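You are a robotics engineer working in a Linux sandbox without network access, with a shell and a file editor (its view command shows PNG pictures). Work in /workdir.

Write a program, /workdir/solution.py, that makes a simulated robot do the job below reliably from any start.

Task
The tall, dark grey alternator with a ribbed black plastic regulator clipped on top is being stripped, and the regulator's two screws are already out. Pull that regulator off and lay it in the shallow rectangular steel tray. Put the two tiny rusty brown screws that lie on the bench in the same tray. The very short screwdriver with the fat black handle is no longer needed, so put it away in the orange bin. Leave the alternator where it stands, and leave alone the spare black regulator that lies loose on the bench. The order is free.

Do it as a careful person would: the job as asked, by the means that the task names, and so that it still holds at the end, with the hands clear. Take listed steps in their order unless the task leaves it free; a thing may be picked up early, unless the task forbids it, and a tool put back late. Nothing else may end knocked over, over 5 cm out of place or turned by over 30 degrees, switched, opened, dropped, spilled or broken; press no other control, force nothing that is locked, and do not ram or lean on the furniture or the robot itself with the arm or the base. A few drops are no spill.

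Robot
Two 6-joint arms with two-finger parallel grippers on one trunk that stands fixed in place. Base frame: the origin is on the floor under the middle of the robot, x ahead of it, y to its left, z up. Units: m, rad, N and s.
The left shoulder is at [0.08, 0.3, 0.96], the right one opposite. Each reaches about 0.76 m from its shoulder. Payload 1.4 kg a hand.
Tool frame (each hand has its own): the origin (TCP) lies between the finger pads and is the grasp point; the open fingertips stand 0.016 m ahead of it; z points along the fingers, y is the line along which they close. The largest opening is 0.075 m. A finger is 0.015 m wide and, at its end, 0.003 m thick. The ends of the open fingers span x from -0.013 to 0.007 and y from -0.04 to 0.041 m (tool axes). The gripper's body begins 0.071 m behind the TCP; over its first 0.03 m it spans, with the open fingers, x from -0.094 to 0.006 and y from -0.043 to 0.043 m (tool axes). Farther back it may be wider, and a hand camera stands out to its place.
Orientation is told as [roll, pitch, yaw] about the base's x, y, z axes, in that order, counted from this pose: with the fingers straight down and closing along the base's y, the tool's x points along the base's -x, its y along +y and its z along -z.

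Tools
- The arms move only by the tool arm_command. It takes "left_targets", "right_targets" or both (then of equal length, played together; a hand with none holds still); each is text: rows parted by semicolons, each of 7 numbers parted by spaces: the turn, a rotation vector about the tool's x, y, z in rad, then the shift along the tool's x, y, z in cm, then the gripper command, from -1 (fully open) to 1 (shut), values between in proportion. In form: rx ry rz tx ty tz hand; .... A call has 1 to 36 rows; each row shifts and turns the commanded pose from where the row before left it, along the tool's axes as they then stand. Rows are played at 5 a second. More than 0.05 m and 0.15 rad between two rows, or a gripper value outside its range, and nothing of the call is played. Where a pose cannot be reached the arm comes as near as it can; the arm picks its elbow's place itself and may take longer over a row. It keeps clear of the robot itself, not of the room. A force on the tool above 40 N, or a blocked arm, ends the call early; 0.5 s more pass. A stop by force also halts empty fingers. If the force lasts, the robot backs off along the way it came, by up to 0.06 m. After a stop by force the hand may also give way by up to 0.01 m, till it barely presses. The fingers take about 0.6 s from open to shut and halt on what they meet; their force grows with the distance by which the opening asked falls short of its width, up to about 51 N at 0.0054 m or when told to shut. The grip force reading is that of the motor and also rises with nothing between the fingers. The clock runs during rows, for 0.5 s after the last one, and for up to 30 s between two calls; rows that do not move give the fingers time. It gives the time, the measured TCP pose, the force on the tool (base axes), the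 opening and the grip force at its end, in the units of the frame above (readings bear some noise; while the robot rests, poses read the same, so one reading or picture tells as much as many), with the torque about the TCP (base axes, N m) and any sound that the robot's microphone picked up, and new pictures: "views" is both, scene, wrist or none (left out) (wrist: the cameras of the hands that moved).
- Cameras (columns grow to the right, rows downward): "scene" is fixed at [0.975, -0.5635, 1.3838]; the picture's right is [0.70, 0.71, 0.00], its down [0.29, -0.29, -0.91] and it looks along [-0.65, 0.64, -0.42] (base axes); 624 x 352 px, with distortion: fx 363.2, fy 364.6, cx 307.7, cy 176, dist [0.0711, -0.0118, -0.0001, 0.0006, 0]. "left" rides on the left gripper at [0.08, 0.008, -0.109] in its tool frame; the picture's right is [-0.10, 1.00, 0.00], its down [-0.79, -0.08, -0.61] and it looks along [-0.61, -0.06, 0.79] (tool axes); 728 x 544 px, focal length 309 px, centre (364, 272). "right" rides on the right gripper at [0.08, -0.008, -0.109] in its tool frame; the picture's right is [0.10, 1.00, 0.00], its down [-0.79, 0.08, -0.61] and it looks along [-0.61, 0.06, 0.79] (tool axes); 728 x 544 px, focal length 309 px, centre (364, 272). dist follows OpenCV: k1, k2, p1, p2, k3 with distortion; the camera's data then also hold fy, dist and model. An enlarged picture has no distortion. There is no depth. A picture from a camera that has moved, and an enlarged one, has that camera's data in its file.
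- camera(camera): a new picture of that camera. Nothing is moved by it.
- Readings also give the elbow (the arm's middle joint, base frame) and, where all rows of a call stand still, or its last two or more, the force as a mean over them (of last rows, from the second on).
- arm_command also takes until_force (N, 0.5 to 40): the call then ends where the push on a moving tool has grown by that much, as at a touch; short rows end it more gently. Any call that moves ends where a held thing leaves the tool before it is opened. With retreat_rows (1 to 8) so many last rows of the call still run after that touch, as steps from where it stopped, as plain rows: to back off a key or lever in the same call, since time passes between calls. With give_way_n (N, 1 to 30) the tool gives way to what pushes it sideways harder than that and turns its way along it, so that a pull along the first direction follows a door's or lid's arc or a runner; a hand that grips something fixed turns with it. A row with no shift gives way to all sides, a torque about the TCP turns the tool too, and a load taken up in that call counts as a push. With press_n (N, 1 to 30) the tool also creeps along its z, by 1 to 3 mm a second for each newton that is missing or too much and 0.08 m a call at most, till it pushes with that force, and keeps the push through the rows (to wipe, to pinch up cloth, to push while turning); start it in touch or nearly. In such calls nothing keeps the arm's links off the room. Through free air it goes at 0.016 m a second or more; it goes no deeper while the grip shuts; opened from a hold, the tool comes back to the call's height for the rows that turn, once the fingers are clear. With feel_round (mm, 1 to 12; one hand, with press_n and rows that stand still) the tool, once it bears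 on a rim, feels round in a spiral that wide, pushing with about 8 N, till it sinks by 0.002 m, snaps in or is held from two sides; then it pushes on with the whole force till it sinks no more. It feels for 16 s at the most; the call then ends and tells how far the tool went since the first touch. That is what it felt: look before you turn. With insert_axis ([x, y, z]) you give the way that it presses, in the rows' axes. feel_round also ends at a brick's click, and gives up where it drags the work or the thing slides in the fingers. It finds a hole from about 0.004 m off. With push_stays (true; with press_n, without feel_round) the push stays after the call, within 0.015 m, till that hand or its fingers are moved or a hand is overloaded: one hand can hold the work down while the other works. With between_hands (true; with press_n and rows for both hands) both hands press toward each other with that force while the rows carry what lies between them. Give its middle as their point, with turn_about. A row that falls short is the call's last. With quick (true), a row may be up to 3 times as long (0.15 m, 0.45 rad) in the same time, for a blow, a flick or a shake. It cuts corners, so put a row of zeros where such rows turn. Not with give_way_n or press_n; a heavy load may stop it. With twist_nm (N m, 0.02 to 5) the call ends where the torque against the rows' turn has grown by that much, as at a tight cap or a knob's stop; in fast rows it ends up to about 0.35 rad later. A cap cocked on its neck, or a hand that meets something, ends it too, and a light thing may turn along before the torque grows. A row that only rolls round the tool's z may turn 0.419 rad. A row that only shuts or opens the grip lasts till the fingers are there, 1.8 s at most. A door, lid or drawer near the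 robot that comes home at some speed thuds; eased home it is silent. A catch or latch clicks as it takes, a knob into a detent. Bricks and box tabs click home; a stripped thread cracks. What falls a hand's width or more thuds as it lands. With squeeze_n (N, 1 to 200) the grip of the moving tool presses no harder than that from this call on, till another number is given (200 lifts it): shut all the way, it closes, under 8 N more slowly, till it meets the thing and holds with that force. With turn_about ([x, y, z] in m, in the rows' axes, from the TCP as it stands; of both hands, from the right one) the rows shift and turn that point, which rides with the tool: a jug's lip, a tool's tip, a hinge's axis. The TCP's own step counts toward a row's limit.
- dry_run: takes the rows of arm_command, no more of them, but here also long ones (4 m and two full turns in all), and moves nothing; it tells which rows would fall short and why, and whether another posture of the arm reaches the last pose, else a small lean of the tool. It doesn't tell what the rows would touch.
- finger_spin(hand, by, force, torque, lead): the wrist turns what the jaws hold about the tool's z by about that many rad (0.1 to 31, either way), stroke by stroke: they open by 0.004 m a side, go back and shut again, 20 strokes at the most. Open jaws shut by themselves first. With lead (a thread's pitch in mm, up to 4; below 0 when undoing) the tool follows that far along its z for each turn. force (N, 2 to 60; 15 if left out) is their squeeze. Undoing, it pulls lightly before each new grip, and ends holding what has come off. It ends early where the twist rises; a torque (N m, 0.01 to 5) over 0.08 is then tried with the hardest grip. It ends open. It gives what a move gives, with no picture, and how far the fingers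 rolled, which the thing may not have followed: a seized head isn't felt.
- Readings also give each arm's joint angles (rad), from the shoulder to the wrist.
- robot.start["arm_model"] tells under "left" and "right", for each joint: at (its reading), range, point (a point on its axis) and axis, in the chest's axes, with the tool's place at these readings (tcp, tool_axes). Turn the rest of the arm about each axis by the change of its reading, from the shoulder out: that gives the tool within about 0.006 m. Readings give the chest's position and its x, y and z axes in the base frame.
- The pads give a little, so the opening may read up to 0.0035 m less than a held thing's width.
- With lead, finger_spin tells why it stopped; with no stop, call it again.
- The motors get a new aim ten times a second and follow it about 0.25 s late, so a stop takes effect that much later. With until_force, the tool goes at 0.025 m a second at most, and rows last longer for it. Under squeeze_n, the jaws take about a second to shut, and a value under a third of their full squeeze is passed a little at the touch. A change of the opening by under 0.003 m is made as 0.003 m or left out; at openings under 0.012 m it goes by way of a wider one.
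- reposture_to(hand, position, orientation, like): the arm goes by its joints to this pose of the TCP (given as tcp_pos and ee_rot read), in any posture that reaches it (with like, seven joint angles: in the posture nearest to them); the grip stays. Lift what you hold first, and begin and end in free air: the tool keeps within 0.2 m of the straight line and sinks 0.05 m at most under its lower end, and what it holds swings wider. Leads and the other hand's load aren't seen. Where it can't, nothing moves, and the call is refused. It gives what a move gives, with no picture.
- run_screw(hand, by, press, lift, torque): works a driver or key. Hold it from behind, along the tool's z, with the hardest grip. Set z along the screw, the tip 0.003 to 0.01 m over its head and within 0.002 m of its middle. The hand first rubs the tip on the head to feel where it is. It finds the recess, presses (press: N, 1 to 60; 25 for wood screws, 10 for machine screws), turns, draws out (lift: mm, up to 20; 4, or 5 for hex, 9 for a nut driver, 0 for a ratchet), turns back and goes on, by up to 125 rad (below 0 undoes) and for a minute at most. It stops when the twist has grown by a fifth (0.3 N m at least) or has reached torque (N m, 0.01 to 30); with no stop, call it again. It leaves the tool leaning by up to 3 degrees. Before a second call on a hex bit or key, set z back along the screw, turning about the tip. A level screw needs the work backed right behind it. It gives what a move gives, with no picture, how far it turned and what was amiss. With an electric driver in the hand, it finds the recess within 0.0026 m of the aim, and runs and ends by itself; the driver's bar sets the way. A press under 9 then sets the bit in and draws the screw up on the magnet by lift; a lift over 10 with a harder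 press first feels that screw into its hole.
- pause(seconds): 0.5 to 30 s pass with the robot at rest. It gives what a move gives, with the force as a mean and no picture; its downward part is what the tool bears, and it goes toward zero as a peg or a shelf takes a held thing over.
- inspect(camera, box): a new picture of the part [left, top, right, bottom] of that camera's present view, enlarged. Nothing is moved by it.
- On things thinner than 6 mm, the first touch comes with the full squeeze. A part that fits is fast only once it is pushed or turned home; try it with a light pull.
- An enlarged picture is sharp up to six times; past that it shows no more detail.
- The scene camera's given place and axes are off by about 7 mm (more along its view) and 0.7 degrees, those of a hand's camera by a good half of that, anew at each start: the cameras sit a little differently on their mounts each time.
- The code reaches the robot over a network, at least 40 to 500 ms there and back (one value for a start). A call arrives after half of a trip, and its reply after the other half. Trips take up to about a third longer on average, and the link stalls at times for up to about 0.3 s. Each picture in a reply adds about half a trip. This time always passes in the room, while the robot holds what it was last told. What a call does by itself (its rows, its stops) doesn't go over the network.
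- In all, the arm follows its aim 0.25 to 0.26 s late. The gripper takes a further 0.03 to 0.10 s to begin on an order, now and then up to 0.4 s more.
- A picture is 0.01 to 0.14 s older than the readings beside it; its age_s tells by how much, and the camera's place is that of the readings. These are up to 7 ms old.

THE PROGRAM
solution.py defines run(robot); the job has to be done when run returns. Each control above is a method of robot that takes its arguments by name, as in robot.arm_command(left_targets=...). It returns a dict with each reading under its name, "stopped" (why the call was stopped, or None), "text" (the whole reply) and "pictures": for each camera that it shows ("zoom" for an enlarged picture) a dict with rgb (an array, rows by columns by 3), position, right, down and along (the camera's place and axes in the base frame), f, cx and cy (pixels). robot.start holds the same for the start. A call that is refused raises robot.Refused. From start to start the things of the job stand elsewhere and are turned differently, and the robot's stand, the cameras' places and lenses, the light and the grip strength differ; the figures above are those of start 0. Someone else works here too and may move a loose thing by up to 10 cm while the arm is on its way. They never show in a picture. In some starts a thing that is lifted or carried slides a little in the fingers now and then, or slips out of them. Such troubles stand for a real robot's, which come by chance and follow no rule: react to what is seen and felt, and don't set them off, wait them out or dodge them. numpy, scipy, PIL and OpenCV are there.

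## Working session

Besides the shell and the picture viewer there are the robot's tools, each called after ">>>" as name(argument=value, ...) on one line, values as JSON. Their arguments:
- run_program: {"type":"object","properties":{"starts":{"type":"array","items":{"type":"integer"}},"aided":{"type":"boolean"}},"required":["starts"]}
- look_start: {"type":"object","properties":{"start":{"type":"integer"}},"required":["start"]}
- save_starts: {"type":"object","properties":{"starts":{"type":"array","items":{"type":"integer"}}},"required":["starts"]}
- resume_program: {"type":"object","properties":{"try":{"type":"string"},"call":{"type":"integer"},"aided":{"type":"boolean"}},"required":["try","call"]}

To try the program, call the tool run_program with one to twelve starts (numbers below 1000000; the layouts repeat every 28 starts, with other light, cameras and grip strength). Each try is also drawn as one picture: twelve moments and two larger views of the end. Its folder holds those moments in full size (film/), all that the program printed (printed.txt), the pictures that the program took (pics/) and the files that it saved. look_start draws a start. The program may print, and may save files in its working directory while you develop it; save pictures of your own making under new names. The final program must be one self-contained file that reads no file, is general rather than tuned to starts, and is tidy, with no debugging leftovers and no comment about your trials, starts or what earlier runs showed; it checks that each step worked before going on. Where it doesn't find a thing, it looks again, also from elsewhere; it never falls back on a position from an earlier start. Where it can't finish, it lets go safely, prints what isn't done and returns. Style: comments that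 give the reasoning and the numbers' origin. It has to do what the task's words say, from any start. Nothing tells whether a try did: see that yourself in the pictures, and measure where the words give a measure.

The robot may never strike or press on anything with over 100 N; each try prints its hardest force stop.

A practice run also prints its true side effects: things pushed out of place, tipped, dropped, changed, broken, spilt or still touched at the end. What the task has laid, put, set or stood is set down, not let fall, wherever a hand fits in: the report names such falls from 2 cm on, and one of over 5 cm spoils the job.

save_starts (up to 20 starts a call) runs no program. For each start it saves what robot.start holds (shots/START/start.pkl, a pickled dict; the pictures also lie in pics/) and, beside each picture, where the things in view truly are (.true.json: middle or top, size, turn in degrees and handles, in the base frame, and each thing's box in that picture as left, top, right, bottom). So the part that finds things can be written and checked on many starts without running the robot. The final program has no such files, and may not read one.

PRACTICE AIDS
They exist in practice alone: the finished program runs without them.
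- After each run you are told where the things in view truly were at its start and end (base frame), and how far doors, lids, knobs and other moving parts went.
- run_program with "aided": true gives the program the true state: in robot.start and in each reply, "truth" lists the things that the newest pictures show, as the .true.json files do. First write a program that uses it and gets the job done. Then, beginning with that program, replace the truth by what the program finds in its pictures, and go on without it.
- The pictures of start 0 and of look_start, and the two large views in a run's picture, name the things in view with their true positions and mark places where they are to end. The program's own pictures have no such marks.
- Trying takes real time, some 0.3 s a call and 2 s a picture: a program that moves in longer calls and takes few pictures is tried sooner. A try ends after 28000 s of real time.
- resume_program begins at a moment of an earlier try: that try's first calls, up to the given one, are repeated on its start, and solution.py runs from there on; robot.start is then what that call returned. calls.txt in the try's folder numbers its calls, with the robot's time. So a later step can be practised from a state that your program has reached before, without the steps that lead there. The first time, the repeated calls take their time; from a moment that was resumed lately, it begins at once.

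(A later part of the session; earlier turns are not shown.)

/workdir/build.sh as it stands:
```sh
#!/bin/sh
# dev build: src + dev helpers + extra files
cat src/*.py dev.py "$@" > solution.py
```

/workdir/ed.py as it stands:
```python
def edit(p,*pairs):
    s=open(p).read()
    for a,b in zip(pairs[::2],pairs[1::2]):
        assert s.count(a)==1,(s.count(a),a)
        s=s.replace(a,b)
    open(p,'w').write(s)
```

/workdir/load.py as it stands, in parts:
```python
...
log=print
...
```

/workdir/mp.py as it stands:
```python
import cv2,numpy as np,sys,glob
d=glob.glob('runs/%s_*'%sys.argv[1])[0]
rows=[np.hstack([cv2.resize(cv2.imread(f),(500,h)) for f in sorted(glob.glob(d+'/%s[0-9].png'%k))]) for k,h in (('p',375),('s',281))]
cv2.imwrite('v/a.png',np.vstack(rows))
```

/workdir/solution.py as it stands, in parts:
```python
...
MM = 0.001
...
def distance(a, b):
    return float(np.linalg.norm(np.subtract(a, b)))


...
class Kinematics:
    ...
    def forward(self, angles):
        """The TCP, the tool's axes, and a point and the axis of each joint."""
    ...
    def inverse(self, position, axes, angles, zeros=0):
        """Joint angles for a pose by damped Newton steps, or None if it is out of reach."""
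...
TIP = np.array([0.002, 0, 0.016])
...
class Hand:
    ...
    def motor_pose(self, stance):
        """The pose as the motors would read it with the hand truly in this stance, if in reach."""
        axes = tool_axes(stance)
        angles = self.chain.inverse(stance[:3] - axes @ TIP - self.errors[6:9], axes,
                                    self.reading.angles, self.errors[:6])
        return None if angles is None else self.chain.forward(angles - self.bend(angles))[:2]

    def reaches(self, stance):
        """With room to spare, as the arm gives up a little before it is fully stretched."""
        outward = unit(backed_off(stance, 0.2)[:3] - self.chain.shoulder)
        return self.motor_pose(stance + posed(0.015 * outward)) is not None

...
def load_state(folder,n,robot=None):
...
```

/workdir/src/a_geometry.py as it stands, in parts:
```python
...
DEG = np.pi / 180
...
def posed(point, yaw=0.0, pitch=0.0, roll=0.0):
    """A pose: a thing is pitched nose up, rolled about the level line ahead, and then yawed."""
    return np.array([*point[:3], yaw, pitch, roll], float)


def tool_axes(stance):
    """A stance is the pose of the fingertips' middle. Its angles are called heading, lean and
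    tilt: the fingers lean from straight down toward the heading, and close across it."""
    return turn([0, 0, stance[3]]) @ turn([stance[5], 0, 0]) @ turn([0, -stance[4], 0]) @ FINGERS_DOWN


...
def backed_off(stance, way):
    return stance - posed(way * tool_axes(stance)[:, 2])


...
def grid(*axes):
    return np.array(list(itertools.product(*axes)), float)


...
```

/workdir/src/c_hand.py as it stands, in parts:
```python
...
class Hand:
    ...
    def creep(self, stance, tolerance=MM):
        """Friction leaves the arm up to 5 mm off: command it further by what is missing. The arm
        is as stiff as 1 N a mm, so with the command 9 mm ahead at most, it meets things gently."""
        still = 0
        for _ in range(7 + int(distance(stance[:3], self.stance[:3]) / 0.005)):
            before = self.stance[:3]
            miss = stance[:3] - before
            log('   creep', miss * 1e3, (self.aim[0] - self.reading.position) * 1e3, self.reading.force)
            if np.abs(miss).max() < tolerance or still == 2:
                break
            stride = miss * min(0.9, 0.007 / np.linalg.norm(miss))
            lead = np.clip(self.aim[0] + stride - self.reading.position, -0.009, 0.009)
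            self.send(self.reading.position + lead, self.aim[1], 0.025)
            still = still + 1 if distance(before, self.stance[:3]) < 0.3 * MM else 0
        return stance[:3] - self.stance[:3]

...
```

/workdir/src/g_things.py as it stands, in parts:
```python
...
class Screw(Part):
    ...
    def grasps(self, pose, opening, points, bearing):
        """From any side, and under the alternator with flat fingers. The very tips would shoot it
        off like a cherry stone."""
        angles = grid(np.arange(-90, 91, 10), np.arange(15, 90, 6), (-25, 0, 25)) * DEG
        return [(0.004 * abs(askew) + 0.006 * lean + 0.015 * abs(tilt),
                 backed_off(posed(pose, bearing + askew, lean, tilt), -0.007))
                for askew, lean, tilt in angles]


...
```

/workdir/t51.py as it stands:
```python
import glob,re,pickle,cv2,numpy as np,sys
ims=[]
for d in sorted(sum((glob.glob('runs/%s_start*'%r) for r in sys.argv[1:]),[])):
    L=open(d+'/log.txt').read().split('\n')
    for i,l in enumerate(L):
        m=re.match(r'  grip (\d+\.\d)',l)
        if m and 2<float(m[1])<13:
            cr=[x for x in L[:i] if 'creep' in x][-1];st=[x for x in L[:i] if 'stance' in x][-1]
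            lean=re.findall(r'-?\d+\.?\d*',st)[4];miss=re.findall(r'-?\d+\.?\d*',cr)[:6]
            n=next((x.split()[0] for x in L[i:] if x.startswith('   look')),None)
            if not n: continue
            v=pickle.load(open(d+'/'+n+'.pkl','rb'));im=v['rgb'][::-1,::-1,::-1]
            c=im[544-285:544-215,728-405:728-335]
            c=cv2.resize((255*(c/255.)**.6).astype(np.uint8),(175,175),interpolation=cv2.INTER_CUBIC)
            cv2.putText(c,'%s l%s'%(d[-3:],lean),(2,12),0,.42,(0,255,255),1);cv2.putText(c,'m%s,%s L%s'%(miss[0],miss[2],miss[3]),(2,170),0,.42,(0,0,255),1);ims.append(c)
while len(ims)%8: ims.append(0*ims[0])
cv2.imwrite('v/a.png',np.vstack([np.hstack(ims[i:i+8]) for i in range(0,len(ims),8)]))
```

View /workdir/v/a.png

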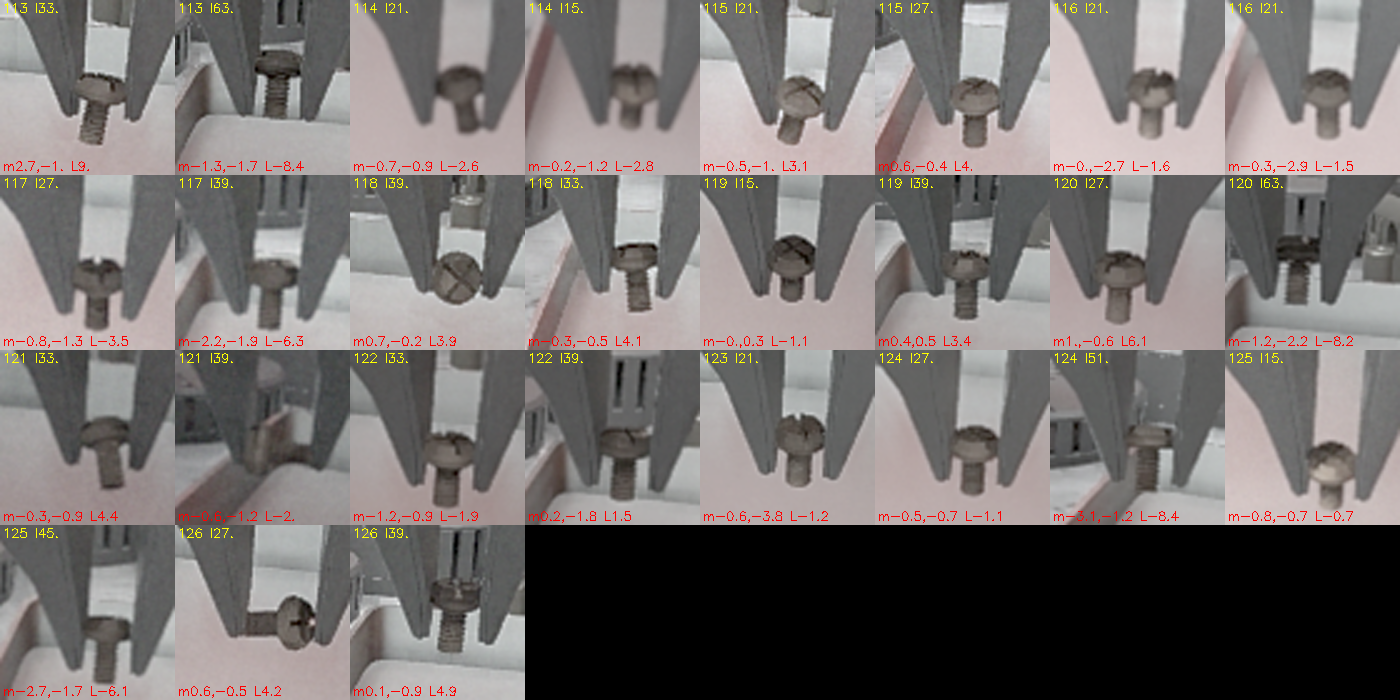

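```bash
cd /workdir && cp -r src old/src_ctx10a && python - <<'EOF'
from ed import edit
edit('src/g_things.py','''        """From any side, and under the alternator with flat fingers. The very tips would shoot it
        off like a cherry stone."""
        angles = grid(np.arange(-90, 91, 10), np.arange(15, 90, 6), (-25, 0, 25)) * DEG
        return [(0.004 * abs(askew) + 0.006 * lean + 0.015 * abs(tilt),
                 backed_off(posed(pose, bearing + askew, lean, tilt), -0.007))
                for askew, lean, tilt in angles]
''','''        """From any side, and under the alternator with flat fingers. It goes to the middle of the
        pads, as any of their edges would shoot it off like a cherry stone."""
        options, middle = [], np.array([-0.004, 0, -0.007])  # in tool axes, from the fingertips
        for askew, lean, tilt in grid(np.arange(-90, 91, 10), np.arange(15, 90, 6), (-25, 0, 25)) * DEG:
            stance = posed(pose, bearing + askew, lean, tilt)
            options.append((0.004 * abs(askew) + 0.006 * lean + 0.015 * abs(tilt),
                            stance - posed(tool_axes(stance) @ middle)))
        return options
''')
EOF
awk '/== regulator/{f=1} f' runs/057_start119/log.txt | grep -v -e route -e 'find orange' -e look -e zoom | head -75 | cut -c1-135
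```

```text
== regulator
STATE 212 advance regulator
  stance right (array([ 544.5,    1.9, 1083.8,   66.5,   55. ,    0. ]), 'room 72.7')
   step right [ 544.5    1.9 1083.8   66.5   55.     0. ] [-1.4  3.3  1.8] 75.1 [-10.2  -1.9  -6.6]
  stance right (array([ 512.7,   34.4, 1091.4,   36.5,   50. ,    0. ]), 'room 85.9')
   step right [ 512.7   34.4 1091.4   36.5   50.     0. ] [ 1.2  0.6 -6.6] 75.1 [ 1.   0.4 -0.1]
  stance right (array([ 491. ,   74.4, 1083.8,    6.5,   55. ,    0. ]), 'room 88.9')
   step right [ 491.    74.4 1083.8    6.5   55.     0. ] [1.6 0.  1.9] 75.1 [-5.7 -8.8 -7. ]
  find regulator on the alternator 3 0.33 [ 581   86 1020] [12  0  0] | 0.33 [ 581   86 1020] [12  0  0] | 0.12 [ 549   80 1020] [187  
  stance right (array([ 588.6,   87.9, 1010.3,   12. ,   64. ,    0. ]), 'room 99.9')
  stance right (array([ 588.6,   87.9, 1010.3,   12. ,   64. ,    0. ]), 'room 99.9')
   step right [ 588.6   87.9 1058.3   12.    64.     0. ] [-3.7  3.1  2.1] 58.0 [-11.1  -8.9  -5. ]
  find steel tray 1 0.12 [784  -5 901] [-10   0   0] | 0.11 [735   4 901] [-11   0   0] | 0.10 [765  -1 901] [-11   0   0]
  find regulator on the alternator 1 0.40 [ 579   85 1020] [12  0  0] | 0.33 [ 576   85 1021] [12  0  0] | 0.11 [ 604   87 1020] [10  0
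   sideways 0.5
   step right [ 588.7   87.5 1058.3   12.    64.     0. ] [-3.8  3.6  2.6] 58.0 [-6.  -5.  -3.2]
   creep [ 2.4 -3.5  3.8] [ 1.1 -3.1 11.6] [7.7 8.6 2.4]
   creep [ 0.5 -0.9  5.1] [ 1.3 -3.5 10.2] [5.4 4.9 1.4]
   creep [ 0.2 -0.8  5. ] [ 1.5 -4.2  9.2] [2.9 4.3 0.8]
   creep [-0.1  0.4  6.4] [ 1.4 -3.8 10.1] [5.4 5.6 1.8]
   creep [-0.1  0.4  6.6] [ 1.4 -3.5  9.4] [1.5 4.3 0.9]
   creep [-0.1  0.5  6.6] [ 1.2 -3.   8.8] [2.8 2.9 1.5]
   step right [ 588.7   87.5 1058.3   12.    64.     0. ] [-0.3 -0.3  3.5] 58.0 [-8.2 -7.7 -4.7]
TROUBLE the fingers met something at the regulator on the alternator
== regulator
STATE 230 advance regulator
  stance right (array([ 491.3,   75.6, 1083.4,    6.5,   55. ,    0. ]), 'room 88.6')
   step right [ 491.3   75.6 1083.4    6.5   55.     0. ] [  3.2   1.1 -14.9] 58.0 [-1.2 -2.7 -3.4]
  stance right (array([ 513.2,   35.6, 1091. ,   36.5,   50. ,    0. ]), 'room 85.9')
   step right [ 513.2   35.6 1091.    36.5   50.     0. ] [-1.6  4.6 -3. ] 58.0 [-8.7 -5.  -6.8]
  stance right (array([ 545. ,    3.2, 1083.4,   66.5,   55. ,    0. ]), 'room 72.9')
   step right [ 545.     3.2 1083.4   66.5   55.     0. ] [-2.7  3.4  1.9] 58.0 [-6.1 -2.  -3.5]
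  find regulator on the alternator 3 0.33 [ 580   85 1021] [12  0  0] | 0.33 [ 580   85 1021] [12  0  0] | 0.09 [ 603   98 1021] [5 0 0
  stance right (array([ 587.4,   87. , 1010.9,   12. ,   64. ,    0. ]), 'room 100.6')
  stance right (array([ 587.4,   87. , 1010.9,   12. ,   64. ,    0. ]), 'room 100.6')
   step right [ 587.4   87.  1058.9   12.    64.     0. ] [-1.  -0.7  3.8] 58.0 [-3.3 -4.7 -2.4]
  find steel tray 1 0.11 [780   3 901] [-11   0   0] | 0.10 [728  12 901] [-9  0  0] | 0.10 [764   6 901] [-10   0   0]
  find regulator on the alternator 1 0.37 [ 577   86 1020] [12  0  0] | 0.34 [ 577   86 1021] [13  0  0] | 0.15 [ 650  130 1021] [-160 
   sideways -1.2
   creep [-1.2 -0.1  3.7] [-0.8 -1.7 11.3] [0.2 0.7 0.5]
   creep [-0.1  0.1  6.7] [-0.8 -1.7 12. ] [6.4 4.8 1.4]
   creep [-0.1  0.1  9.9] [-1.1 -1.5 12.2] [6.1 5.6 1.8]
   creep [-1.3 -1.2 10.2] [-2.1 -2.6  9.2] [7.2 6.7 1.8]
   creep [-0. -0. 10.] [-1.7 -2.2  8.9] [6.4 5.3 2.6]
   creep [ 0.  0. 10.] [-1.6 -2.2  9. ] [5.3 4.7 1. ]
   creep [ 0.   0.  10.1] [-1.6 -2.2  9.1] [5.2 5.1 1.5]
   step right [ 587.1   88.1 1058.9   12.    64.     0. ] [-1.4 -1.3  4. ] 58.0 [-7.1 -8.  -4.5]
TROUBLE the fingers met something at the regulator on the alternator
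== regulator
STATE 248 advance regulator
  stance right (array([ 489.8,   76. , 1084. ,    6.7,   55. ,    0. ]), 'room 88.9')
   step right [ 489.8   76.  1084.     6.7   55.     0. ] [  0.3   0.2 -11.4] 58.0 [-5.1 -5.7 -6.3]
  stance right (array([ 511.7,   36.1, 1091.6,   36.7,   50. ,    0. ]), 'room 86.3')
   step right [ 511.7   36.1 1091.6   36.7   50.     0. ] [-2.2  4.1 -4.4] 58.0 [-3.7 -2.8 -4.2]
  stance right (array([ 543.6,    3.7, 1084. ,   66.7,   55. ,    0. ]), 'room 73.2')
   step right [ 543.6    3.7 1084.    66.7   55.     0. ] [-3.   2.5  0.9] 58.0 [-10.9  -3.   -5.8]
  find regulator on the alternator 3 0.32 [ 581   86 1021] [12  0  0] | 0.32 [ 581   86 1021] [12  0  0] | 0.10 [ 543   79 1020] [188  
  stance right (array([ 588.3,   87.6, 1010.7,   12.3,   64. ,    0. ]), 'room 100.3')
  stance right (array([ 588.3,   87.6, 1010.7,   12.3,   64. ,    0. ]), 'room 100.3')
   step right [ 588.3   87.6 1058.7   12.3   64.     0. ] [-0.3 -1.5  4.8] 58.0 [-10.9 -11.   -5.9]
  find steel tray 1 0.10 [779   3 901] [-11   0   0] | 0.09 [735  12 901] [-8  0  0] | 0.09 [735  12 901] [-8  0  0]
  find regulator on the alternator 1 0.41 [ 579   86 1020] [13  0  0] | 0.29 [ 575   86 1021] [10  0  0] | 0.15 [ 609   90 1019] [12  0
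   sideways -0.7
   creep [-0.2  1.4  4.3] [ 0.3 -0.2 11.9] [3.5 3.9 1.3]
   creep [0.  0.2 4.9] [0.4 0.  9.6] [7.6 5.7 1.9]
   creep [0.3 0.3 4.8] [0.5 0.2 9.5] [ 0.5 -0.5 -1.4]
   creep [0.3 0.3 5.1] [0.8 0.5 9. ] [-0.7 -1.8 -1.1]
   creep [0.3 0.3 5.1] [1.1 0.7 8.9] [-0.3 -1.4 -1.5]
  grip 41.0 [-0.5 -0.9  0.3]
   lift [-3.  -2.5 -1.9] 41.0 [-6.8 -6.5 -4.3]
STATE 265 picked regulator right
  stance right (array([598.5, -75.6, 896.9,  -3.3,  48.3,   0. ]), 'room 12.2')
   step right [ 589.6   32.  1059.8    7.1   58.5   -0.3] [ -1.3   4.1 -18. ] 41.0 [8.  7.  3.3]
   step right [ 592.8   -6.5 1050.     3.4   54.9   -0.2] [ -2.7   3.  -16. ] 41.0 [8.5 7.  3.6]
   step right [ 593.4  -14.2 1012.4    2.7   54.1   -0.2] [ -6.1   3.4 -15.8] 41.0 [9.9 8.8 2. ]
```

```bash
cd /workdir && awk '/STATE 265/{f=1} f' runs/057_start119/log.txt | grep -v -e route -e 'find orange' -e look -e zoom | head -42 | cut -c1-135; grep 'find steel' runs/057_start119/log.txt | cut -c1-50 | awk '$5>0.3' | uniq | awk '{printf "%s %s %s %s; ", $7,$8,$9,$10}'; echo; echo 124; grep -A22 'picked screwdriver right' runs/057_start124/log.txt | grep -v -e route -e look| cut -c1-125
```

```text
STATE 265 picked regulator right
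  stance right (array([598.5, -75.6, 896.9,  -3.3,  48.3,   0. ]), 'room 12.2')
   step right [ 589.6   32.  1059.8    7.1   58.5   -0.3] [ -1.3   4.1 -18. ] 41.0 [8.  7.  3.3]
   step right [ 592.8   -6.5 1050.     3.4   54.9   -0.2] [ -2.7   3.  -16. ] 41.0 [8.5 7.  3.6]
   step right [ 593.4  -14.2 1012.4    2.7   54.1   -0.2] [ -6.1   3.4 -15.8] 41.0 [9.9 8.8 2. ]
   step right [593.4 -14.2 942.4   2.7  54.1  -0.2] [-4.6  2.6 -8.3] 41.0 [3.4 2.6 0.2]
   step right [598.5 -75.6 939.9  -3.3  48.3   0. ] [ -6.2   1.7 -19.1] 41.0 [ 6.4  3.6 -1.3]
  find steel tray 1 0.57 [593 -75 901] [-3  0  0] | 0.57 [593 -75 901] [-3  0  0] | 0.24 [630 -77 901] [-1  0  0]
   step right [598.5 -75.6 939.9  -3.3  48.3   0. ] [ -6.1   1.6 -19.1] 41.0 [ 1.6  0.4 -1.4]
   creep [ 4.8 -1.8 -5.3] [ 4.1 -1.1  3.3] [ 1.8  2.2 -0.1]
   creep [ 1.9  0.2 -3.4] [ 5.5 -0.7  0.4] [-3.9 -0.5 -0.1]
   creep [1.6 0.5 2. ] [ 6.4 -0.3  2.5] [-7.2 -3.6 -0.7]
   creep [0.6 0.1 1.2] [ 6.9 -0.3  3.5] [-7.9 -3.8 -1.1]
   creep [-1.8 -1.1  0.1] [ 5.1 -1.2  3.3] [-6.8 -4.  -0.7]
   creep [-1.9 -1.   0.1] [ 3.4 -2.2  2.9] [-0.2  0.4 -0.5]
   creep [-1.1 -0.6  2. ] [ 2.6 -2.7  4.8] [3.8 2.2 0.2]
   creep [-1.  -0.5  1.8] [ 1.6 -3.2  6.3] [ 4.7  3.2 -0.1]
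   step right [598.5 -75.6 939.9  -3.3  48.3   0. ] [ -1.4  -0.7 -13.8] 50.9 [-2.4 -2.1 -3.7]
== regulator
STATE 283 advance regulator
  stance right (array([ 557.1, -125.5,  988.2,   52.8,   35. ,    0. ]), 'room 37.3')
   step right [ 557.1 -125.5  988.2   52.8   35.     0. ] [-2.3  3.3  0.7] 50.9 [-3.4 -0.2 -1.4]
  stance right (array([544.5, -96.5, 993.3,  22.8,  30. ,   0. ]), 'room 44.0')
   step right [544.5 -96.5 993.3  22.8  30.    0. ] [ 0.  -0.3  2.2] 50.9 [7.8 2.  4.2]
  stance right (array([532.6, -67.3, 988.2,  -7.2,  35. ,   0. ]), 'room 53.7')
   step right [532.6 -67.3 988.2  -7.2  35.    0. ] [ 0.5 -0.6 -2.3] 50.9 [-5.1 -4.4 -3.7]
  find steel tray 3 0.59 [592 -76 901] [-3  0  0] | 0.59 [592 -76 901] [-3  0  0] | 0.20 [566 -74 901] [-2  0  0]
  find regulator 3 0.61 [591 -74 897] [-3  0  0] | 0.61 [591 -74 897] [-3  0  0] | 0.10 [551 -43 895] [-7  0  0]
== screw
STATE 289 advance screw
  stance right (array([503. , -80.1, 987.8,  -6.3,  25. ,   0. ]), 'room 46.3')
   step right [503.  -80.1 987.8  -6.3  25.    0. ] [-0.9  2.2  1.3] 50.9 [-4.8 -2.3 -3.7]
  stance right (array([ 506.7, -103.9,  987.8,   23.7,   25. ,    0. ]), 'room 37.7')
   step right [ 506.7 -103.9  987.8   23.7   25.     0. ] [-1.1  3.1 -7.6] 50.9 [6.1 3.3 2.4]
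  stance right (array([ 521.7, -122.7,  987.8,   53.7,   25. ,    0. ]), 'room 37.6')
   step right [ 521.7 -122.7  987.8   53.7   25.     0. ] [-1.5  2.7  1.5] 50.9 [-6.4 -1.  -2.4]
  find steel tray 3 0.65 [592 -76 901] [-3  0  0] | 0.65 [592 -76 901] [-3  0  0] | 0.21 [591 -91 901] [-3  0  0]
  find screw 3 1.24 [549 -85 888] [180   0   0] | 1.01 [552 -84 884] [180   0   0] | 0.21 [668 -28 888] [180   0   0]
== screw
STATE 295 advance screw
  stance right (array([ 521.8, -100.4,  987.8,   56. ,   25. ,    0. ]), 'room 42.7')
   step right [ 521.8 -100.4  987.8   56.    25.     0. ] [-1.  -2.6  2. ] 50.9 [-10.1  -3.8  -4.9]
-73 901] [0 0; -72 901] [0 0; -74 901] [0 0; -73 901] [0 0; -74 901] [-3 0; -75 901] [-3 0; -76 901] [-4 0; -76 901] [-3 0; -77 901] [-5 0; -76 901] [-3 0; -75 901] [-3 0; -73 901] [-1 0; -74 901] [-3 0; -71 901] [-2 0; -75 901] [-4 0; -75 901] [-3 0; -75 901] [-3 0; -75 901] [-3 0; -76 901] [-3 0; -76 901] [-3 0; -74 901] [-3 0; -76 901] [-3 0; -75 901] [-3 0; 
124
STATE 163 picked screwdriver right
  stance right (array([ 472.7, -250.3,  895.3,    0.2,   13.5,    0. ]), 'room 5.9')
   step right [425.3 -47.  902.8 -11.7  41.7  -1.3] [-3.1 -0.6 -4.5] 31.6 [1.8 3.6 0.2]
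   step right [413.3 -51.  904.8 -11.7  41.7  -1.3] [ 0.3 -3.4 -5.1] 31.6 [ 4.5  3.8 -0.8]
   step right [408.2 -59.7 919.9 -11.1  40.5  -1.3] [-1.1  1.9 -6.2] 31.6 [2.8 4.7 0.5]
   step right [415.1 -68.3 927.  -10.6  39.3  -1.2] [ -5.1  -1.  -11.9] 31.6 [ 2.3  3.9 -2.3]
   step right [414.1 -77.  926.  -10.1  38.   -1.2] [-2.2  0.9 -6.2] 31.6 [-3.1 -0.3 -2.2]
   step right [449.  -85.7 929.1  -9.6  36.8  -1.1] [-3.4  0.7 -1.9] 31.6 [-5.  -3.3 -2.5]
   step right [ 468.5 -155.   923.6   -5.4   27.    -0.6] [-2.6  1.3 -2. ] 31.6 [-4.  -1.8 -2.1]
   step right [ 498.3 -172.3  955.7   -4.4   24.6   -0.5] [-2.6  2.6 -0.3] 31.6 [-7.8 -2.9 -3.8]
   step right [ 505.3 -177.   966.8   -3.9   23.3   -0.5] [-2.8  2.5 -0.1] 31.6 [-9.9 -2.  -5.4]
   step right [ 504.2 -189.7  983.9   -3.4   22.1   -0.4] [-3.   2.9 -0.9] 31.6 [ 0.9  2.  -0.3]
   step right [ 502.1 -207.   986.    -2.3   19.7   -0.3] [-2.2  2.6  0.9] 31.6 [-7.2 -1.5 -4.4]
   step right [ 497.8 -241.6  970.3   -0.3   14.8   -0.1] [-1.2  2.6  1.3] 31.6 [-6.9 -0.3 -4.4]
   step right [ 472.7 -250.3  985.3    0.2   13.5   -0. ] [ 2.   1.8 -8.2] 31.6 [8.8 2.4 3.6]
  find orange bin 1 0.74 [ 488 -252  948] [0 0 0] | 0.74 [ 488 -252  948] [0 0 0] | 0.32 [ 455 -252  948] [0 0 0]
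   creep [ -4.5  -1.5 -10.2] [-4.4 -0.9 -2.5] [5.  0.5 4.2]
   creep [-4.2 -1.5 -9.2] [-6.6 -1.7 -7.9] [3.5 1.5 4.6]
   creep [-4.  -1.2 -8.8] [-8.7 -2.3 -8.5] [3.5 1.  4.6]
   creep [-4.1 -1.  -8.8] [-9.  -3.1 -9. ] [7.9 2.8 4.5]
   creep [-4.  -0.8 -8.4] [-8.9 -3.6 -8.6] [1.9 1.3 3.4]
```

```bash
cd /workdir && grep -v -e route -e 'find orange' -e look -e zoom -e STATE runs/057_start119/log.txt | sed -n 18,75p | cut -c1-112; echo 124;  grep -A52 'picked screwdriver right' runs/057_start124/log.txt | tail -31 | grep -v -e route -e look -e stance -e 'find steel'| cut -c1-125
```

```text
  stance right (array([ 497.9, -112.2,  881.4,   93. ,   15. ,    0. ]), 'room 10.9')
   step right [ 494.1 -121.2  931.1   93.8   15.1    0.1] [-1.6  2.8  3.3] 24.5 [-1.1 -0.5  0.3]
   step right [ 498.4 -122.5  920.    93.    15.    -0. ] [-1.1  4.1  9.1] 24.5 [0.2 0.4 1. ]
  find steel tray 1 0.43 [607 -74 901] [0 0 0] | 0.33 [607 -57 901] [-1  0  0] | 0.29 [584 -56 901] [0 0 0]
  find screw 1 0.44 [542 -34 888] [0 0 0] | 0.20 [540 -34 884] [0 0 0] | 0.07 [531 -87 888] [0 0 0]
  stance right (array([ 475.4, -144.1,  991.4,   53. ,   20. ,    0. ]), 'room 41.7')
   step right [ 475.1 -129.   970.7   66.6   18.4   -0.3] [-1.5  3.1 -5.1] 24.5 [4.2 2.  0.8]
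   step right [ 475.4 -144.1  991.4   53.    20.     0. ] [-0.8  4.2 -5.9] 24.5 [10.3  3.3  4.7]
  stance right (array([ 471.8, -125.1,  994.3,   23. ,   15. ,    0. ]), 'room 48.3')
   step right [ 471.8 -125.1  994.3   23.    15.     0. ] [ 0.7 -0.8  1.7] 74.7 [-0.1  0.3  0.8]
  stance right (array([ 460.7, -109.4,  991.4,   -7. ,   20. ,    0. ]), 'room 60.7')
   step right [ 460.7 -109.4  991.4   -7.    20.     0. ] [-0.5 -1.4 -5.2] 74.7 [6.8 3.5 2.8]
  find steel tray 3 0.57 [604 -73 901] [0 0 0] | 0.57 [604 -73 901] [0 0 0] | 0.23 [587 -72 901] [0 0 0]
  find screw 3 1.31 [ 497 -114  888] [0 0 0] | 1.24 [ 499 -113  884] [0 0 0] | 0.18 [657 -21 888] [0 0 0]
  stance right (array([ 496.9, -112.2,  881.4,   93.1,   15. ,    0. ]), 'room 10.9')
   step right [ 492.1 -120.9  929.5   93.8   15.6   -0.1] [-0.6  2.1  2.9] 24.1 [-9.9 -1.9 -3.2]
   step right [ 497.5 -122.5  920.    93.1   15.     0. ] [-3.9  2.5  3.3] 24.1 [1.  0.7 0.1]
   step right [ 497.5 -122.5  920.    93.1   15.     0. ] [-3.6  2.2  3.2] 24.1 [-3.2 -1.1  0.1]
   creep [ -1.9   2.1 -12.9] [-1.4 -0.6 -5.1] [1.  0.3 0.7]
   creep [ 0.   1.3 -7.1] [-0.6 -0.4 -3.1] [2.5 0.4 1.7]
   creep [-0.4  0.9 -1.2] [-1.1  0.4 -3.1] [2.2 0.5 1.5]
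   creep [-0.   0.6  0.3] [-1.1  0.8 -2.7] [4.8 1.1 2.6]
  grip 8.6 [5.6 1.4 4.2]
   lift [-0.6  0.   3.3] 8.6 [-7.5 -3.3 -3.1]
  stance right (array([559.1, -88.4, 884.4,  -0.5,  25. ,   0. ]), 'room 12.2')
   step right [ 542.8 -106.7  924.2   71.5   17.5   -0.4] [20.5 14.  10.9] 8.6 [-9.6 -2.6 -4.1]
   step right [562.3 -90.2 923.1   6.7  24.3  -0. ] [-2.1 -2.2 -4.2] 8.6 [ 3.2  0.5 -0.2]
   step right [559.1 -88.4 927.4  -0.5  25.    0. ] [-0.2 -0.9 -6.8] 8.6 [12.3  5.2  1.9]
  find steel tray 1 0.79 [594 -74 901] [-3  0  0] | 0.79 [594 -74 901] [-3  0  0] | 0.42 [579 -73 901] [-4  0  0
  stance right (array([ 565.7, -122.9,  991.2,   52.7,   35. ,    0. ]), 'room 40.2')
   step right [ 584.4 -116.2  945.1   42.1   32.9   -0. ] [-1.3  1.6 -4.9] 8.6 [6.6 1.5 0.9]
   step right [ 565.7 -122.9  991.2   52.7   35.     0. ] [ -0.6   2.5 -12.9] 8.6 [-1.6 -0.5 -3.2]
  stance right (array([553.3, -94. , 996.3,  22.7,  30. ,   0. ]), 'room 47.6')
   step right [ 596.4 -109.9  977.5   40.6   32.3    0.4] [ 2.8 -0.9  6.6] 8.6 [-5.8 -2.4 -2.7]
   step right [583.6 -99.3 984.7  28.7  30.8   0.1] [ -2.8  -2.8 -13.8] 8.6 [8.1 2.  1.9]
   step right [553.3 -94.  996.3  22.7  30.    0. ] [ 0.8 -1.4 -5.5] 8.6 [10.5  4.2  5.3]
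  stance right (array([541.4, -64.7, 991.2,  -7.3,  35. ,   0. ]), 'room 57.9')
   step right [578.5 -77.  991.    4.9  32.7  -0. ] [2.9 0.1 6.1] 8.6 [-8.8 -5.  -3.1]
   step right [541.4 -64.7 991.2  -7.3  35.    0. ] [-2.3 -3.1 -9.9] 8.6 [10.4  5.8  4.7]
  find steel tray 3 0.21 [594 -74 901] [-4  0  0] | 0.10 [ 591 -100  901] [-7  0  0] | 0.09 [563 -98 901] [-3  0
  find steel tray 3 0.21 [594 -74 901] [-4  0  0] | 0.10 [ 591 -100  901] [-7  0  0] | 0.09 [563 -98 901] [-3  0
  stance right (array([547.7, -86.9, 884.4,  -4.2,  25. ,   0. ]), 'room 12.2')
   step right [564.6 -71.  944.3  -6.6  31.9  -1. ] [-3.1  2.2  2. ] 8.6 [-10.2  -5.4  -3.3]
   step right [568.8 -80.5 929.4  -5.2  27.8  -0.4] [-1.8  2.7  3.9] 8.6 [-5.7 -2.  -2.2]
   step right [547.7 -86.9 927.4  -4.2  25.    0. ] [-3.3  1.5 -9. ] 8.6 [9.5 5.2 2. ]
  find steel tray 1 0.75 [593 -75 901] [-3  0  0] | 0.75 [593 -75 901] [-3  0  0] | 0.38 [576 -74 901] [-3  0  0
   creep [ 2.3 -1.9 -1.2] [ 1.5 -1.2  6.6] [7.  4.8 2.3]
   creep [ 1.9 -1.1 -0.7] [ 3.3 -2.2  6. ] [ 2.3  1.9 -0.1]
   creep [ 1.   1.4 -0.6] [ 4.  -0.7  5.5] [-3.6 -0.4 -1.1]
   creep [-1.6  0.1 -4.4] [ 2.4 -0.8  0.7] [-5.2 -0.8 -1.3]
   creep [-2.2 -0.1 -1.2] [ 0.7 -1.   0.8] [6.9 4.3 3.8]
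   creep [-2.1 -0.1 -0.3] [-1.1 -1.6 -0. ] [7.  5.  3.6]
   creep [-1.7  0.1 -0.4] [-2.3 -1.8 -0.5] [6.4 2.6 2.8]
   step right [547.7 -86.9 927.4  -4.2  25.    0. ] [-0.3 -0.5  4.6] 18.7 [-5.9 -3.  -2.3]
== screw
  stance right (array([ 518.7, -124.5,  987.8,   53.7,   25. ,    0. ]), 'room 37.6')
   step right [ 518.7 -124.5  987.8   53.7   25.     0. ] [-1.2  0.7 -0.3] 18.7 [-8.5 -1.6 -5.4]
  stance right (array([ 503.6, -105.7,  987.8,   23.7,   25. ,    0. ]), 'room 37.6')
124
   creep [-4.  -0.8 -8.4] [-8.9 -3.6 -8.6] [1.9 1.3 3.4]
   creep [-4.  -0.7 -8.4] [-9.1 -4.1 -9. ] [2.9 2.5 3.3]
   creep [-4.  -0.7 -8.4] [-8.9 -4.6 -9. ] [4.9 1.7 4.2]
   step right [ 472.7 -250.3  985.3    0.2   13.5    0. ] [-0.9  0.9  1.5] 41.8 [-6.  -0.4 -3.8]
== screwdriver
STATE 186 advance screwdriver
   step right [ 448.3 -238.5 1001.8  -23.1   15.     0. ] [ 2.4 -1.1 -4.7] 41.8 [-2.4 -0.7 -1.9]
   step right [ 446.2 -253.  1001.8    6.9   15.     0. ] [-0.1  2.4 -3.9] 41.8 [8.2 2.  4. ]
   step right [ 451.7 -266.7 1001.8   36.9   15.     0. ] [-0.7  2.3  1.1] 41.8 [0.6 0.4 1.1]
  find orange bin 3 0.68 [ 488 -252  948] [0 0 0] | 0.68 [ 488 -252  948] [0 0 0] | 0.27 [ 467 -252  948] [0 0 0]
  find screwdriver 3 0.91 [ 459 -252  896] [5 0 0] | 0.91 [ 459 -252  896] [4 0 0] | 0.11 [ 418 -144  896] [90  0  0]
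  find fallen screwdriver 3 0.90 [ 460 -252  897] [ 4 -6  0] | 0.90 [ 459 -252  897] [ 4 -8  0] | 0.90 [ 459 -252  897] [ 4 -
== screw
STATE 192 advance screw
   step right [ 446.2 -163.8  993.8   51.4   15.    -0. ] [-0.6 -3.5  1.1] 41.8 [-2.2 -2.2 -1.9]
   step right [ 437.5 -151.9  993.8   21.4   15.     0. ] [ 0.7 -0.8 -6.1] 41.8 [-1.1 -1.9 -1.4]
```

```bash
cd /workdir && cat load.py; grep -m2 -A3 'picked screw' runs/057_start119/log.txt | head -5 | cut -c1-100; ./build.sh; cat > t52.py <<'EOF'
from solution import *
import solution as S, glob
S.log=lambda *a:None
n=int([l for l in open('runs/057_start119/log.txt') if 'picked screw' in l][0].split()[1])
job=load_state('runs/057_start119',n);h=job.hands[1]
np.set_printoptions(precision=2)
print(h.stance*[1e3,1e3,1e3,57.3,57.3,57.3],h.reading.angles,h.errors[:6]/DEG,h.chain.limits.T,(h.aim[0]-h.reading.position)*1e3)
for g in ([542.8,-106.7,924.2,71.5,17.5,-.4],[562.3,-90.2,923.1,6.7,24.3,0]):
    st=posed(np.array(g[:3])*MM,*np.array(g[3:])*DEG);axes=tool_axes(st)
    a=h.chain.inverse(st[:3]-axes@TIP-h.errors[6:9],axes,h.reading.angles,h.errors[:6]);print(a,h.motor_pose(st)[0]*1e3)
EOF
python t52.py; sed -n "$(grep -m1 'picked screw' runs/057_start119/log.txt | cut -d' ' -f2),+6p" runs/057_start119/calls.txt
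```

```text
import glob,pickle,time,sys,json
for f in sorted(glob.glob('/workdir/src/*.py'))+['/workdir/dev.py']: exec(compile(open(f).read(),f,'exec'))
log=print
class Fake: pass
def fake(s=0):
    rb=Fake();rb.start=pickle.load(open(f'/workdir/shots/{s}/start.pkl','rb'));return rb
def ortho(v,pose,xs,ys,z,res,gamma=0.6):
    X,Y=np.meshgrid(np.arange(xs[1],xs[0],-res),np.arange(ys[1],ys[0],-res),indexing='ij')
    P=placed(np.stack([X,Y,0*X+z],-1).reshape(-1,3)*MM,pose).reshape(X.shape+(3,))
    im=(255*(sample(v.rgb,v.pixels(P))/255)**gamma).astype(np.uint8)[...,::-1].copy()
    st=10 if res<0.5 else 50
    for x in range(-900,900,st):
        r=int((xs[1]-x)/res);c=int((ys[1]-x)/res)
        for y in range(-900,900,st): cv2.circle(im,(int((ys[1]-y)/res),r),1,(0,255,255),-1)
        cv2.putText(im,str(x),(0,r),0,.35,(0,255,255));cv2.putText(im,str(x),(c,10),0,.35,(0,255,255))
    return im
def draw(v,lines,pose,im=None,col=(0,255,0),gamma=.6,flip=True):
    if im is None: im=(255*(v.rgb/255)**gamma).astype(np.uint8)[...,::-1].copy()
    for l in lines:
        px=v.pixels(placed(np.array(l),pose))
        cv2.polylines(im,[np.round(np.clip(px,-2000,2000)*8).astype(np.int32)],False,col,1,cv2.LINE_AA,3)
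    return im[::-1,::-1].copy() if flip else im
def mont(ims,cols,out,sc=1):
    H=max(i.shape[0] for i in ims);W=max(i.shape[1] for i in ims)
    ims=[np.pad(i,((0,H-i.shape[0]),(0,W-i.shape[1]),(0,0))) for i in ims]
    while len(ims)%cols: ims.append(ims[0]*0)
    m=np.vstack([np.hstack(ims[i:i+cols]) for i in range(0,len(ims),cols)])
    cv2.imwrite(out,m if sc==1 else cv2.resize(m,None,fx=sc,fy=sc,interpolation=cv2.INTER_AREA))
STATE 47 picked screw right
  stance right (array([559.1, -88.4, 884.4,  -0.5,  25. ,   0. ]), 'room 12.2')
  route 14
   step right [ 542.8 -106.7  924.2   71.5   17.5   -0.4] [20.5 14.  10.9] 8.6 [-9.6 -2.6 -4.1]
--
[ 496.34 -112.17  923.29   93.15   15.2    -0.57] [ 0.39  0.75  0.93  1.28  1.3  -1.23] [ 0.31 -0.2   0.33  3.78  1.55  0.58] [[-2.58 -1.54  0.03 -1.54  0.03 -2.06]
 [ 3.02  2.06  3.05  1.54  3.11  2.06]] [ 0.57 -0.18 -3.39]
[ 0.36  1.04  0.41  1.49  1.34 -0.86] [ 546.76 -108.26  947.1 ]
[0.41 0.87 0.77 1.09 1.69 0.27] [561.89 -89.31 948.33]
47 122.1 s arm_command
48 125.8 s arm_command
49 129.0 s arm_command
50 130.3 s arm_command
51 130.6 s camera
52 134.3 s arm_command
53 136.0 s arm_command
```

```bash
cd /workdir && cat > t53.py <<'EOF'
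from solution import *
import solution as S, glob, re
S.log=lambda *a:None
job=load_state('runs/057_start119',47);h=job.hands[1]
for q in np.arange(0,1.01,.1):
    a=h.reading.angles.copy();a[2]=q;p=h.chain.forward(a)[2];print('%.1f:%.0f'%(q,1e3*distance(p[1],p[4])),end=' ')
print()
R=[]
for d in sorted(glob.glob('runs/05[67]_start*')+glob.glob('runs/047_start*')):
    job=load_state(d,int(sorted(glob.glob(d+'/state*.pkl'))[0][-7:-4]))
    for l in open(d+'/log.txt'):
        if l.startswith('   step'):
            h=job.hands['right' in l];v=np.array(re.findall(r'-?\d+\.?\d*',l),float)
            st=posed(v[:3]*MM,*v[3:6]*DEG);axes=tool_axes(st)
            a=h.chain.inverse(st[:3]-axes@TIP-h.errors[6:9],axes,h.reading.angles,h.errors[:6])
            if a is not None: R.append((a[2],a[3],*v[6:9],h.reaches(st),int(d[-3:])))
R=np.array(R)
for lo in np.arange(.3,1.6,.1):
    r=R[(R[:,0]>=lo)&(R[:,0]<lo+.1)]
    if len(r): print('%.1f n=%d reach %.1f  xy max %.1f  z %.1f..%.1f'%(lo,len(r),r[:,5].mean(),np.hypot(r[:,2],r[:,3]).max(),r[:,4].min(),r[:,4].max()))
np.set_printoptions(precision=2);print(R[np.argsort(-np.hypot(R[:,2],R[:,3]))[:8]]);print(R[np.argsort(R[:,4])[:12]])
EOF
python t53.py
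```

```text
0.0:568 0.1:567 0.2:565 0.3:562 0.4:557 0.5:550 0.6:543 0.7:534 0.8:523 0.9:512 1.0:499 
0.3 n=6 reach 0.0  xy max 4.5  z -2.4..6.6
0.4 n=11 reach 0.0  xy max 24.8  z -13.1..10.9
0.5 n=20 reach 0.0  xy max 17.3  z -13.8..4.5
0.6 n=24 reach 0.0  xy max 6.2  z -21.5..4.5
0.7 n=142 reach 1.0  xy max 7.0  z -19.4..7.3
0.8 n=226 reach 1.0  xy max 8.9  z -16.0..7.7
0.9 n=356 reach 1.0  xy max 7.3  z -16.8..9.1
1.0 n=290 reach 1.0  xy max 8.9  z -15.8..8.7
1.1 n=153 reach 1.0  xy max 6.2  z -13.7..7.4
1.2 n=91 reach 1.0  xy max 6.7  z -19.1..6.4
1.3 n=87 reach 1.0  xy max 6.7  z -13.8..7.0
1.4 n=147 reach 1.0  xy max 13.8  z -10.6..7.1
1.5 n=69 reach 1.0  xy max 14.2  z -19.9..4.2
[[  0.41   1.48  20.5   14.    10.9    0.   119.  ]
 [  0.54   1.44  15.7    7.3    2.2    0.   125.  ]
 [  1.55   0.48  -9.4   10.6  -19.9    1.   124.  ]
 [  1.46   1.35  -8.3   11.    -9.4    1.   124.  ]
 [  1.63   0.49  -2.6   11.3  -11.     1.   124.  ]
 [  1.67   0.55  -5.4    9.9  -11.3    1.   124.  ]
 [  0.84   1.11  -4.8   -7.5    6.4    1.   123.  ]
 [  1.04   0.9   -3.1   -8.3    8.7    1.   123.  ]]
[[  0.64   1.18  -5.8    2.2  -21.5    0.   119.  ]
 [  1.55   0.48  -9.4   10.6  -19.9    1.   124.  ]
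 [  0.7    0.59  -3.6    0.6  -19.4    0.   115.  ]
 [  1.29   0.46  -6.2    1.7  -19.1    1.   119.  ]
 [  1.29   0.46  -6.1    1.6  -19.1    1.   119.  ]
 [  1.21   0.41  -5.7   -0.1  -18.     1.   115.  ]
 [  0.76   0.7   -1.3    4.1  -18.     1.   119.  ]
 [  0.94   0.56  -4.3    1.4  -16.8    1.   115.  ]
 [  0.64   0.71  -3.2    1.6  -16.2    0.   138.  ]
 [  0.81   0.75  -2.7    3.   -16.     1.   119.  ]
 [  1.21   0.41  -5.     0.3  -15.8    1.   115.  ]
 [  1.04   0.59  -6.1    3.4  -15.8    1.   119.  ]]
```

```bash
cd /workdir && cat >> t53.py <<'EOF'
print(R[np.argsort(-R[:,1])[:14]]);print(R[np.argsort(R[:,0])[:14]])
EOF
python t53.py | tail -28; grep -n -B6 -A3 -e '-9.4  10.6' runs/057_start124/log.txt | cut -c1-125
```

```text
[[  0.35   1.5   -2.3    1.     3.     0.   112.  ]
 [  0.41   1.48  20.5   14.    10.9    0.   119.  ]
 [  0.81   1.45   2.3    2.5    2.2    1.   125.  ]
 [  0.81   1.45   1.4    2.2    3.4    1.   125.  ]
 [  1.04   1.45  -0.2   -3.8    0.3    1.   116.  ]
 [  1.04   1.45   0.8   -4.5    0.2    1.   116.  ]
 [  1.46   1.44   4.5    0.9   -0.4    1.   125.  ]
 [  1.46   1.44   4.    -0.1   -1.4    1.   125.  ]
 [  1.     1.44   0.5   -2.1    2.3    1.   133.  ]
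 [  0.85   1.44   1.4   -2.     3.5    1.   125.  ]
 [  0.97   1.44  -1.7    0.4    4.1    1.   117.  ]
 [  0.85   1.44   1.     2.1   -7.3    1.   125.  ]
 [  0.97   1.44  -1.6    1.     3.1    1.   117.  ]
 [  0.54   1.44  15.7    7.3    2.2    0.   125.  ]]
[[  0.28   1.31  -2.9    1.9    1.2    0.   115.  ]
 [  0.34   1.31  -1.1    3.7    5.7    0.   119.  ]
 [  0.34   1.28  -2.2    3.9    2.8    0.   115.  ]
 [  0.34   1.29  -1.3    1.3   -1.3    0.   138.  ]
 [  0.35   1.5   -2.3    1.     3.     0.   112.  ]
 [  0.39   1.25   2.8   -0.9    6.6    0.   119.  ]
 [  0.4    1.26  -0.3    1.9   -2.4    0.   138.  ]
 [  0.4    1.27  -1.8    0.7   -5.1    0.   138.  ]
 [  0.41   1.48  20.5   14.    10.9    0.   119.  ]
 [  0.42   1.23  -2.7    1.9    3.8    0.   115.  ]
 [  0.43   1.25  -2.8    2.     2.3    0.   118.  ]
 [  0.43   1.31  -0.7    1.     2.2    0.   137.  ]
 [  0.44   1.18  -2.8    2.     2.     0.   115.  ]
 [  0.44   1.24  -0.9    4.5    7.6    0.   119.  ]]
206-   creep [-2.   3.4 -3.4] [ 0.4  3.3 -9.1] [ 0.5 -2.3  2.7]
207-   creep [-1.9  3.3 -3.4] [-1.3  6.  -9.3] [ 1.9 -4.   4.2]
208-   creep [-1.8  3.1 -3.9] [-3.   8.5 -9.3] [ 2.5 -6.1  1.6]
209-   creep [-1.7  2.9 -4. ] [-4.5  8.8 -9.1] [ 2.8 -4.9  1.7]
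210-   creep [-0.8  1.8 -3.8] [-4.6  8.3 -8.8] [ 3.3 -5.2  2.2]
211-TEXT ["left hand out of reach, approached as far as the arm can: row 1 (row 1: the arm can't take that pose from this pos
212:   step left [422.1 -45.1 921.9 -10.   44.    0. ] [ -9.4  10.6 -19.9] 36.0 [ 0.1 -0.2 -2.2]
213-== screwdriver
214-STATE 144 advance screwdriver
215-  route 107
```

```bash
cd /workdir && python - <<'EOF'
from ed import edit
edit('src/c_hand.py','''        is as stiff as 1 N a mm, so with the command 9 mm ahead at most, it meets things gently."""''',
'''        is as stiff as 1 N a mm, so with the command 9 mm ahead at most, it meets things gently.
        Upward it takes more, as the stretched arm hangs up to 20 mm below its command."""''',
'''np.clip(self.aim[0] + stride - self.reading.position, -0.009, 0.009)''','''np.clip(self.aim[0] + stride - self.reading.position, -0.009, (0.009, 0.009, 0.02))''')
EOF
./build.sh exp_state.py; printf '057_start123 18 S0\n044_start105 52 S0\n044_start105 18 S0 aim right 386.1 -87.6 914.9 33.1 39 0\n' > res.txt
```

```text
(no output)
```

>>> resume_program(try="057_start123", call=18)

```text
start 123: the program ran to its end; ended at 87 s after 42 calls; force stops 0; side effects: none; picture: runs/062_start123/film.png
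truly, at the start (base frame, m): worn regulator middle [0.548, 0.036, 1.022], turned -78.0 degrees; steel parts tray top [0.56, -0.125, 0.883], turned 0.0 degrees; regulator screw middle [0.454, -0.138, 0.886], turned -144.0 degrees; steel parts tray middle [0.56, -0.125, 0.891], turned 0.0 degrees; regulator screw middle [0.47, -0.05, 0.886], turned -90.0 degrees; stubby screwdriver middle [0.595, 0.237, 0.896], turned -90.0 degrees; orange parts bin middle [0.54, -0.25, 0.915], turned 0.0 degrees; red test lead middle [0.451, 0.185, 0.831]; red tool tin middle [0.521, 0.413, 0.892], turned -19.0 degrees; cross bit middle [0.513, 0.424, 0.89], turned -105.0 degrees; black test lead middle [0.451, 0.154, 0.806]; red test probe middle [0.484, 0.151, 0.885], turned -22.0 degrees; multimeter dial middle [0.603, 0.312, 0.915], turned to 0.0 degrees (shut -100.0, open 100.0); digital multimeter middle [0.612, 0.313, 0.901], turned -86.0 degrees; red tin lid middle [0.541, 0.469, 0.892], turned to 180.0 degrees (shut 0.0, open 180.0); black test probe middle [0.519, 0.089, 0.885], turned -26.0 degrees
truly, at the end (base frame, m): worn regulator middle [0.548, 0.036, 1.022], turned -78.0 degrees; steel parts tray top [0.56, -0.125, 0.883], turned 0.0 degrees; regulator screw middle [0.454, -0.138, 0.886], turned -144.0 degrees; steel parts tray middle [0.56, -0.125, 0.891], turned 0.0 degrees; regulator screw middle [0.513, -0.138, 0.89], turned -120.0 degrees; stubby screwdriver middle [0.595, 0.237, 0.896], turned -90.0 degrees; orange parts bin middle [0.54, -0.25, 0.915], turned 0.0 degrees; red test probe middle [0.484, 0.151, 0.885], turned -22.0 degrees; cross bit middle [0.513, 0.424, 0.89], turned -105.0 degrees; red tool tin middle [0.521, 0.413, 0.892], turned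 -19.0 degrees; cross-peen hammer middle [0.51, -0.535, 0.894], turned -102.0 degrees; red test lead middle [0.451, 0.185, 0.831]; multimeter dial middle [0.603, 0.312, 0.915], turned to 0.0 degrees (shut -100.0, open 100.0); red tin lid middle [0.541, 0.469, 0.892], turned to 180.0 degrees (shut 0.0, open 180.0); digital multimeter middle [0.612, 0.313, 0.901], turned -86.0 degrees; black test lead middle [0.451, 0.154, 0.806]
truly, parts that move: multimeter dial turns from -100 (shut) to 100 (open) degrees: 0 at the start, 0 to 0 on the way, 0 at the end; red tin lid turns from 0 (shut) to 180 (open) degrees: 180 at the start, 180 to 180 on the way, 180 at the end; small bench drawer slides from 0 (shut) to 320 (open) mm: 0 at the start, 0 to 0 on the way, 0 at the end
['057_start123', '18', 'S0']
None
```

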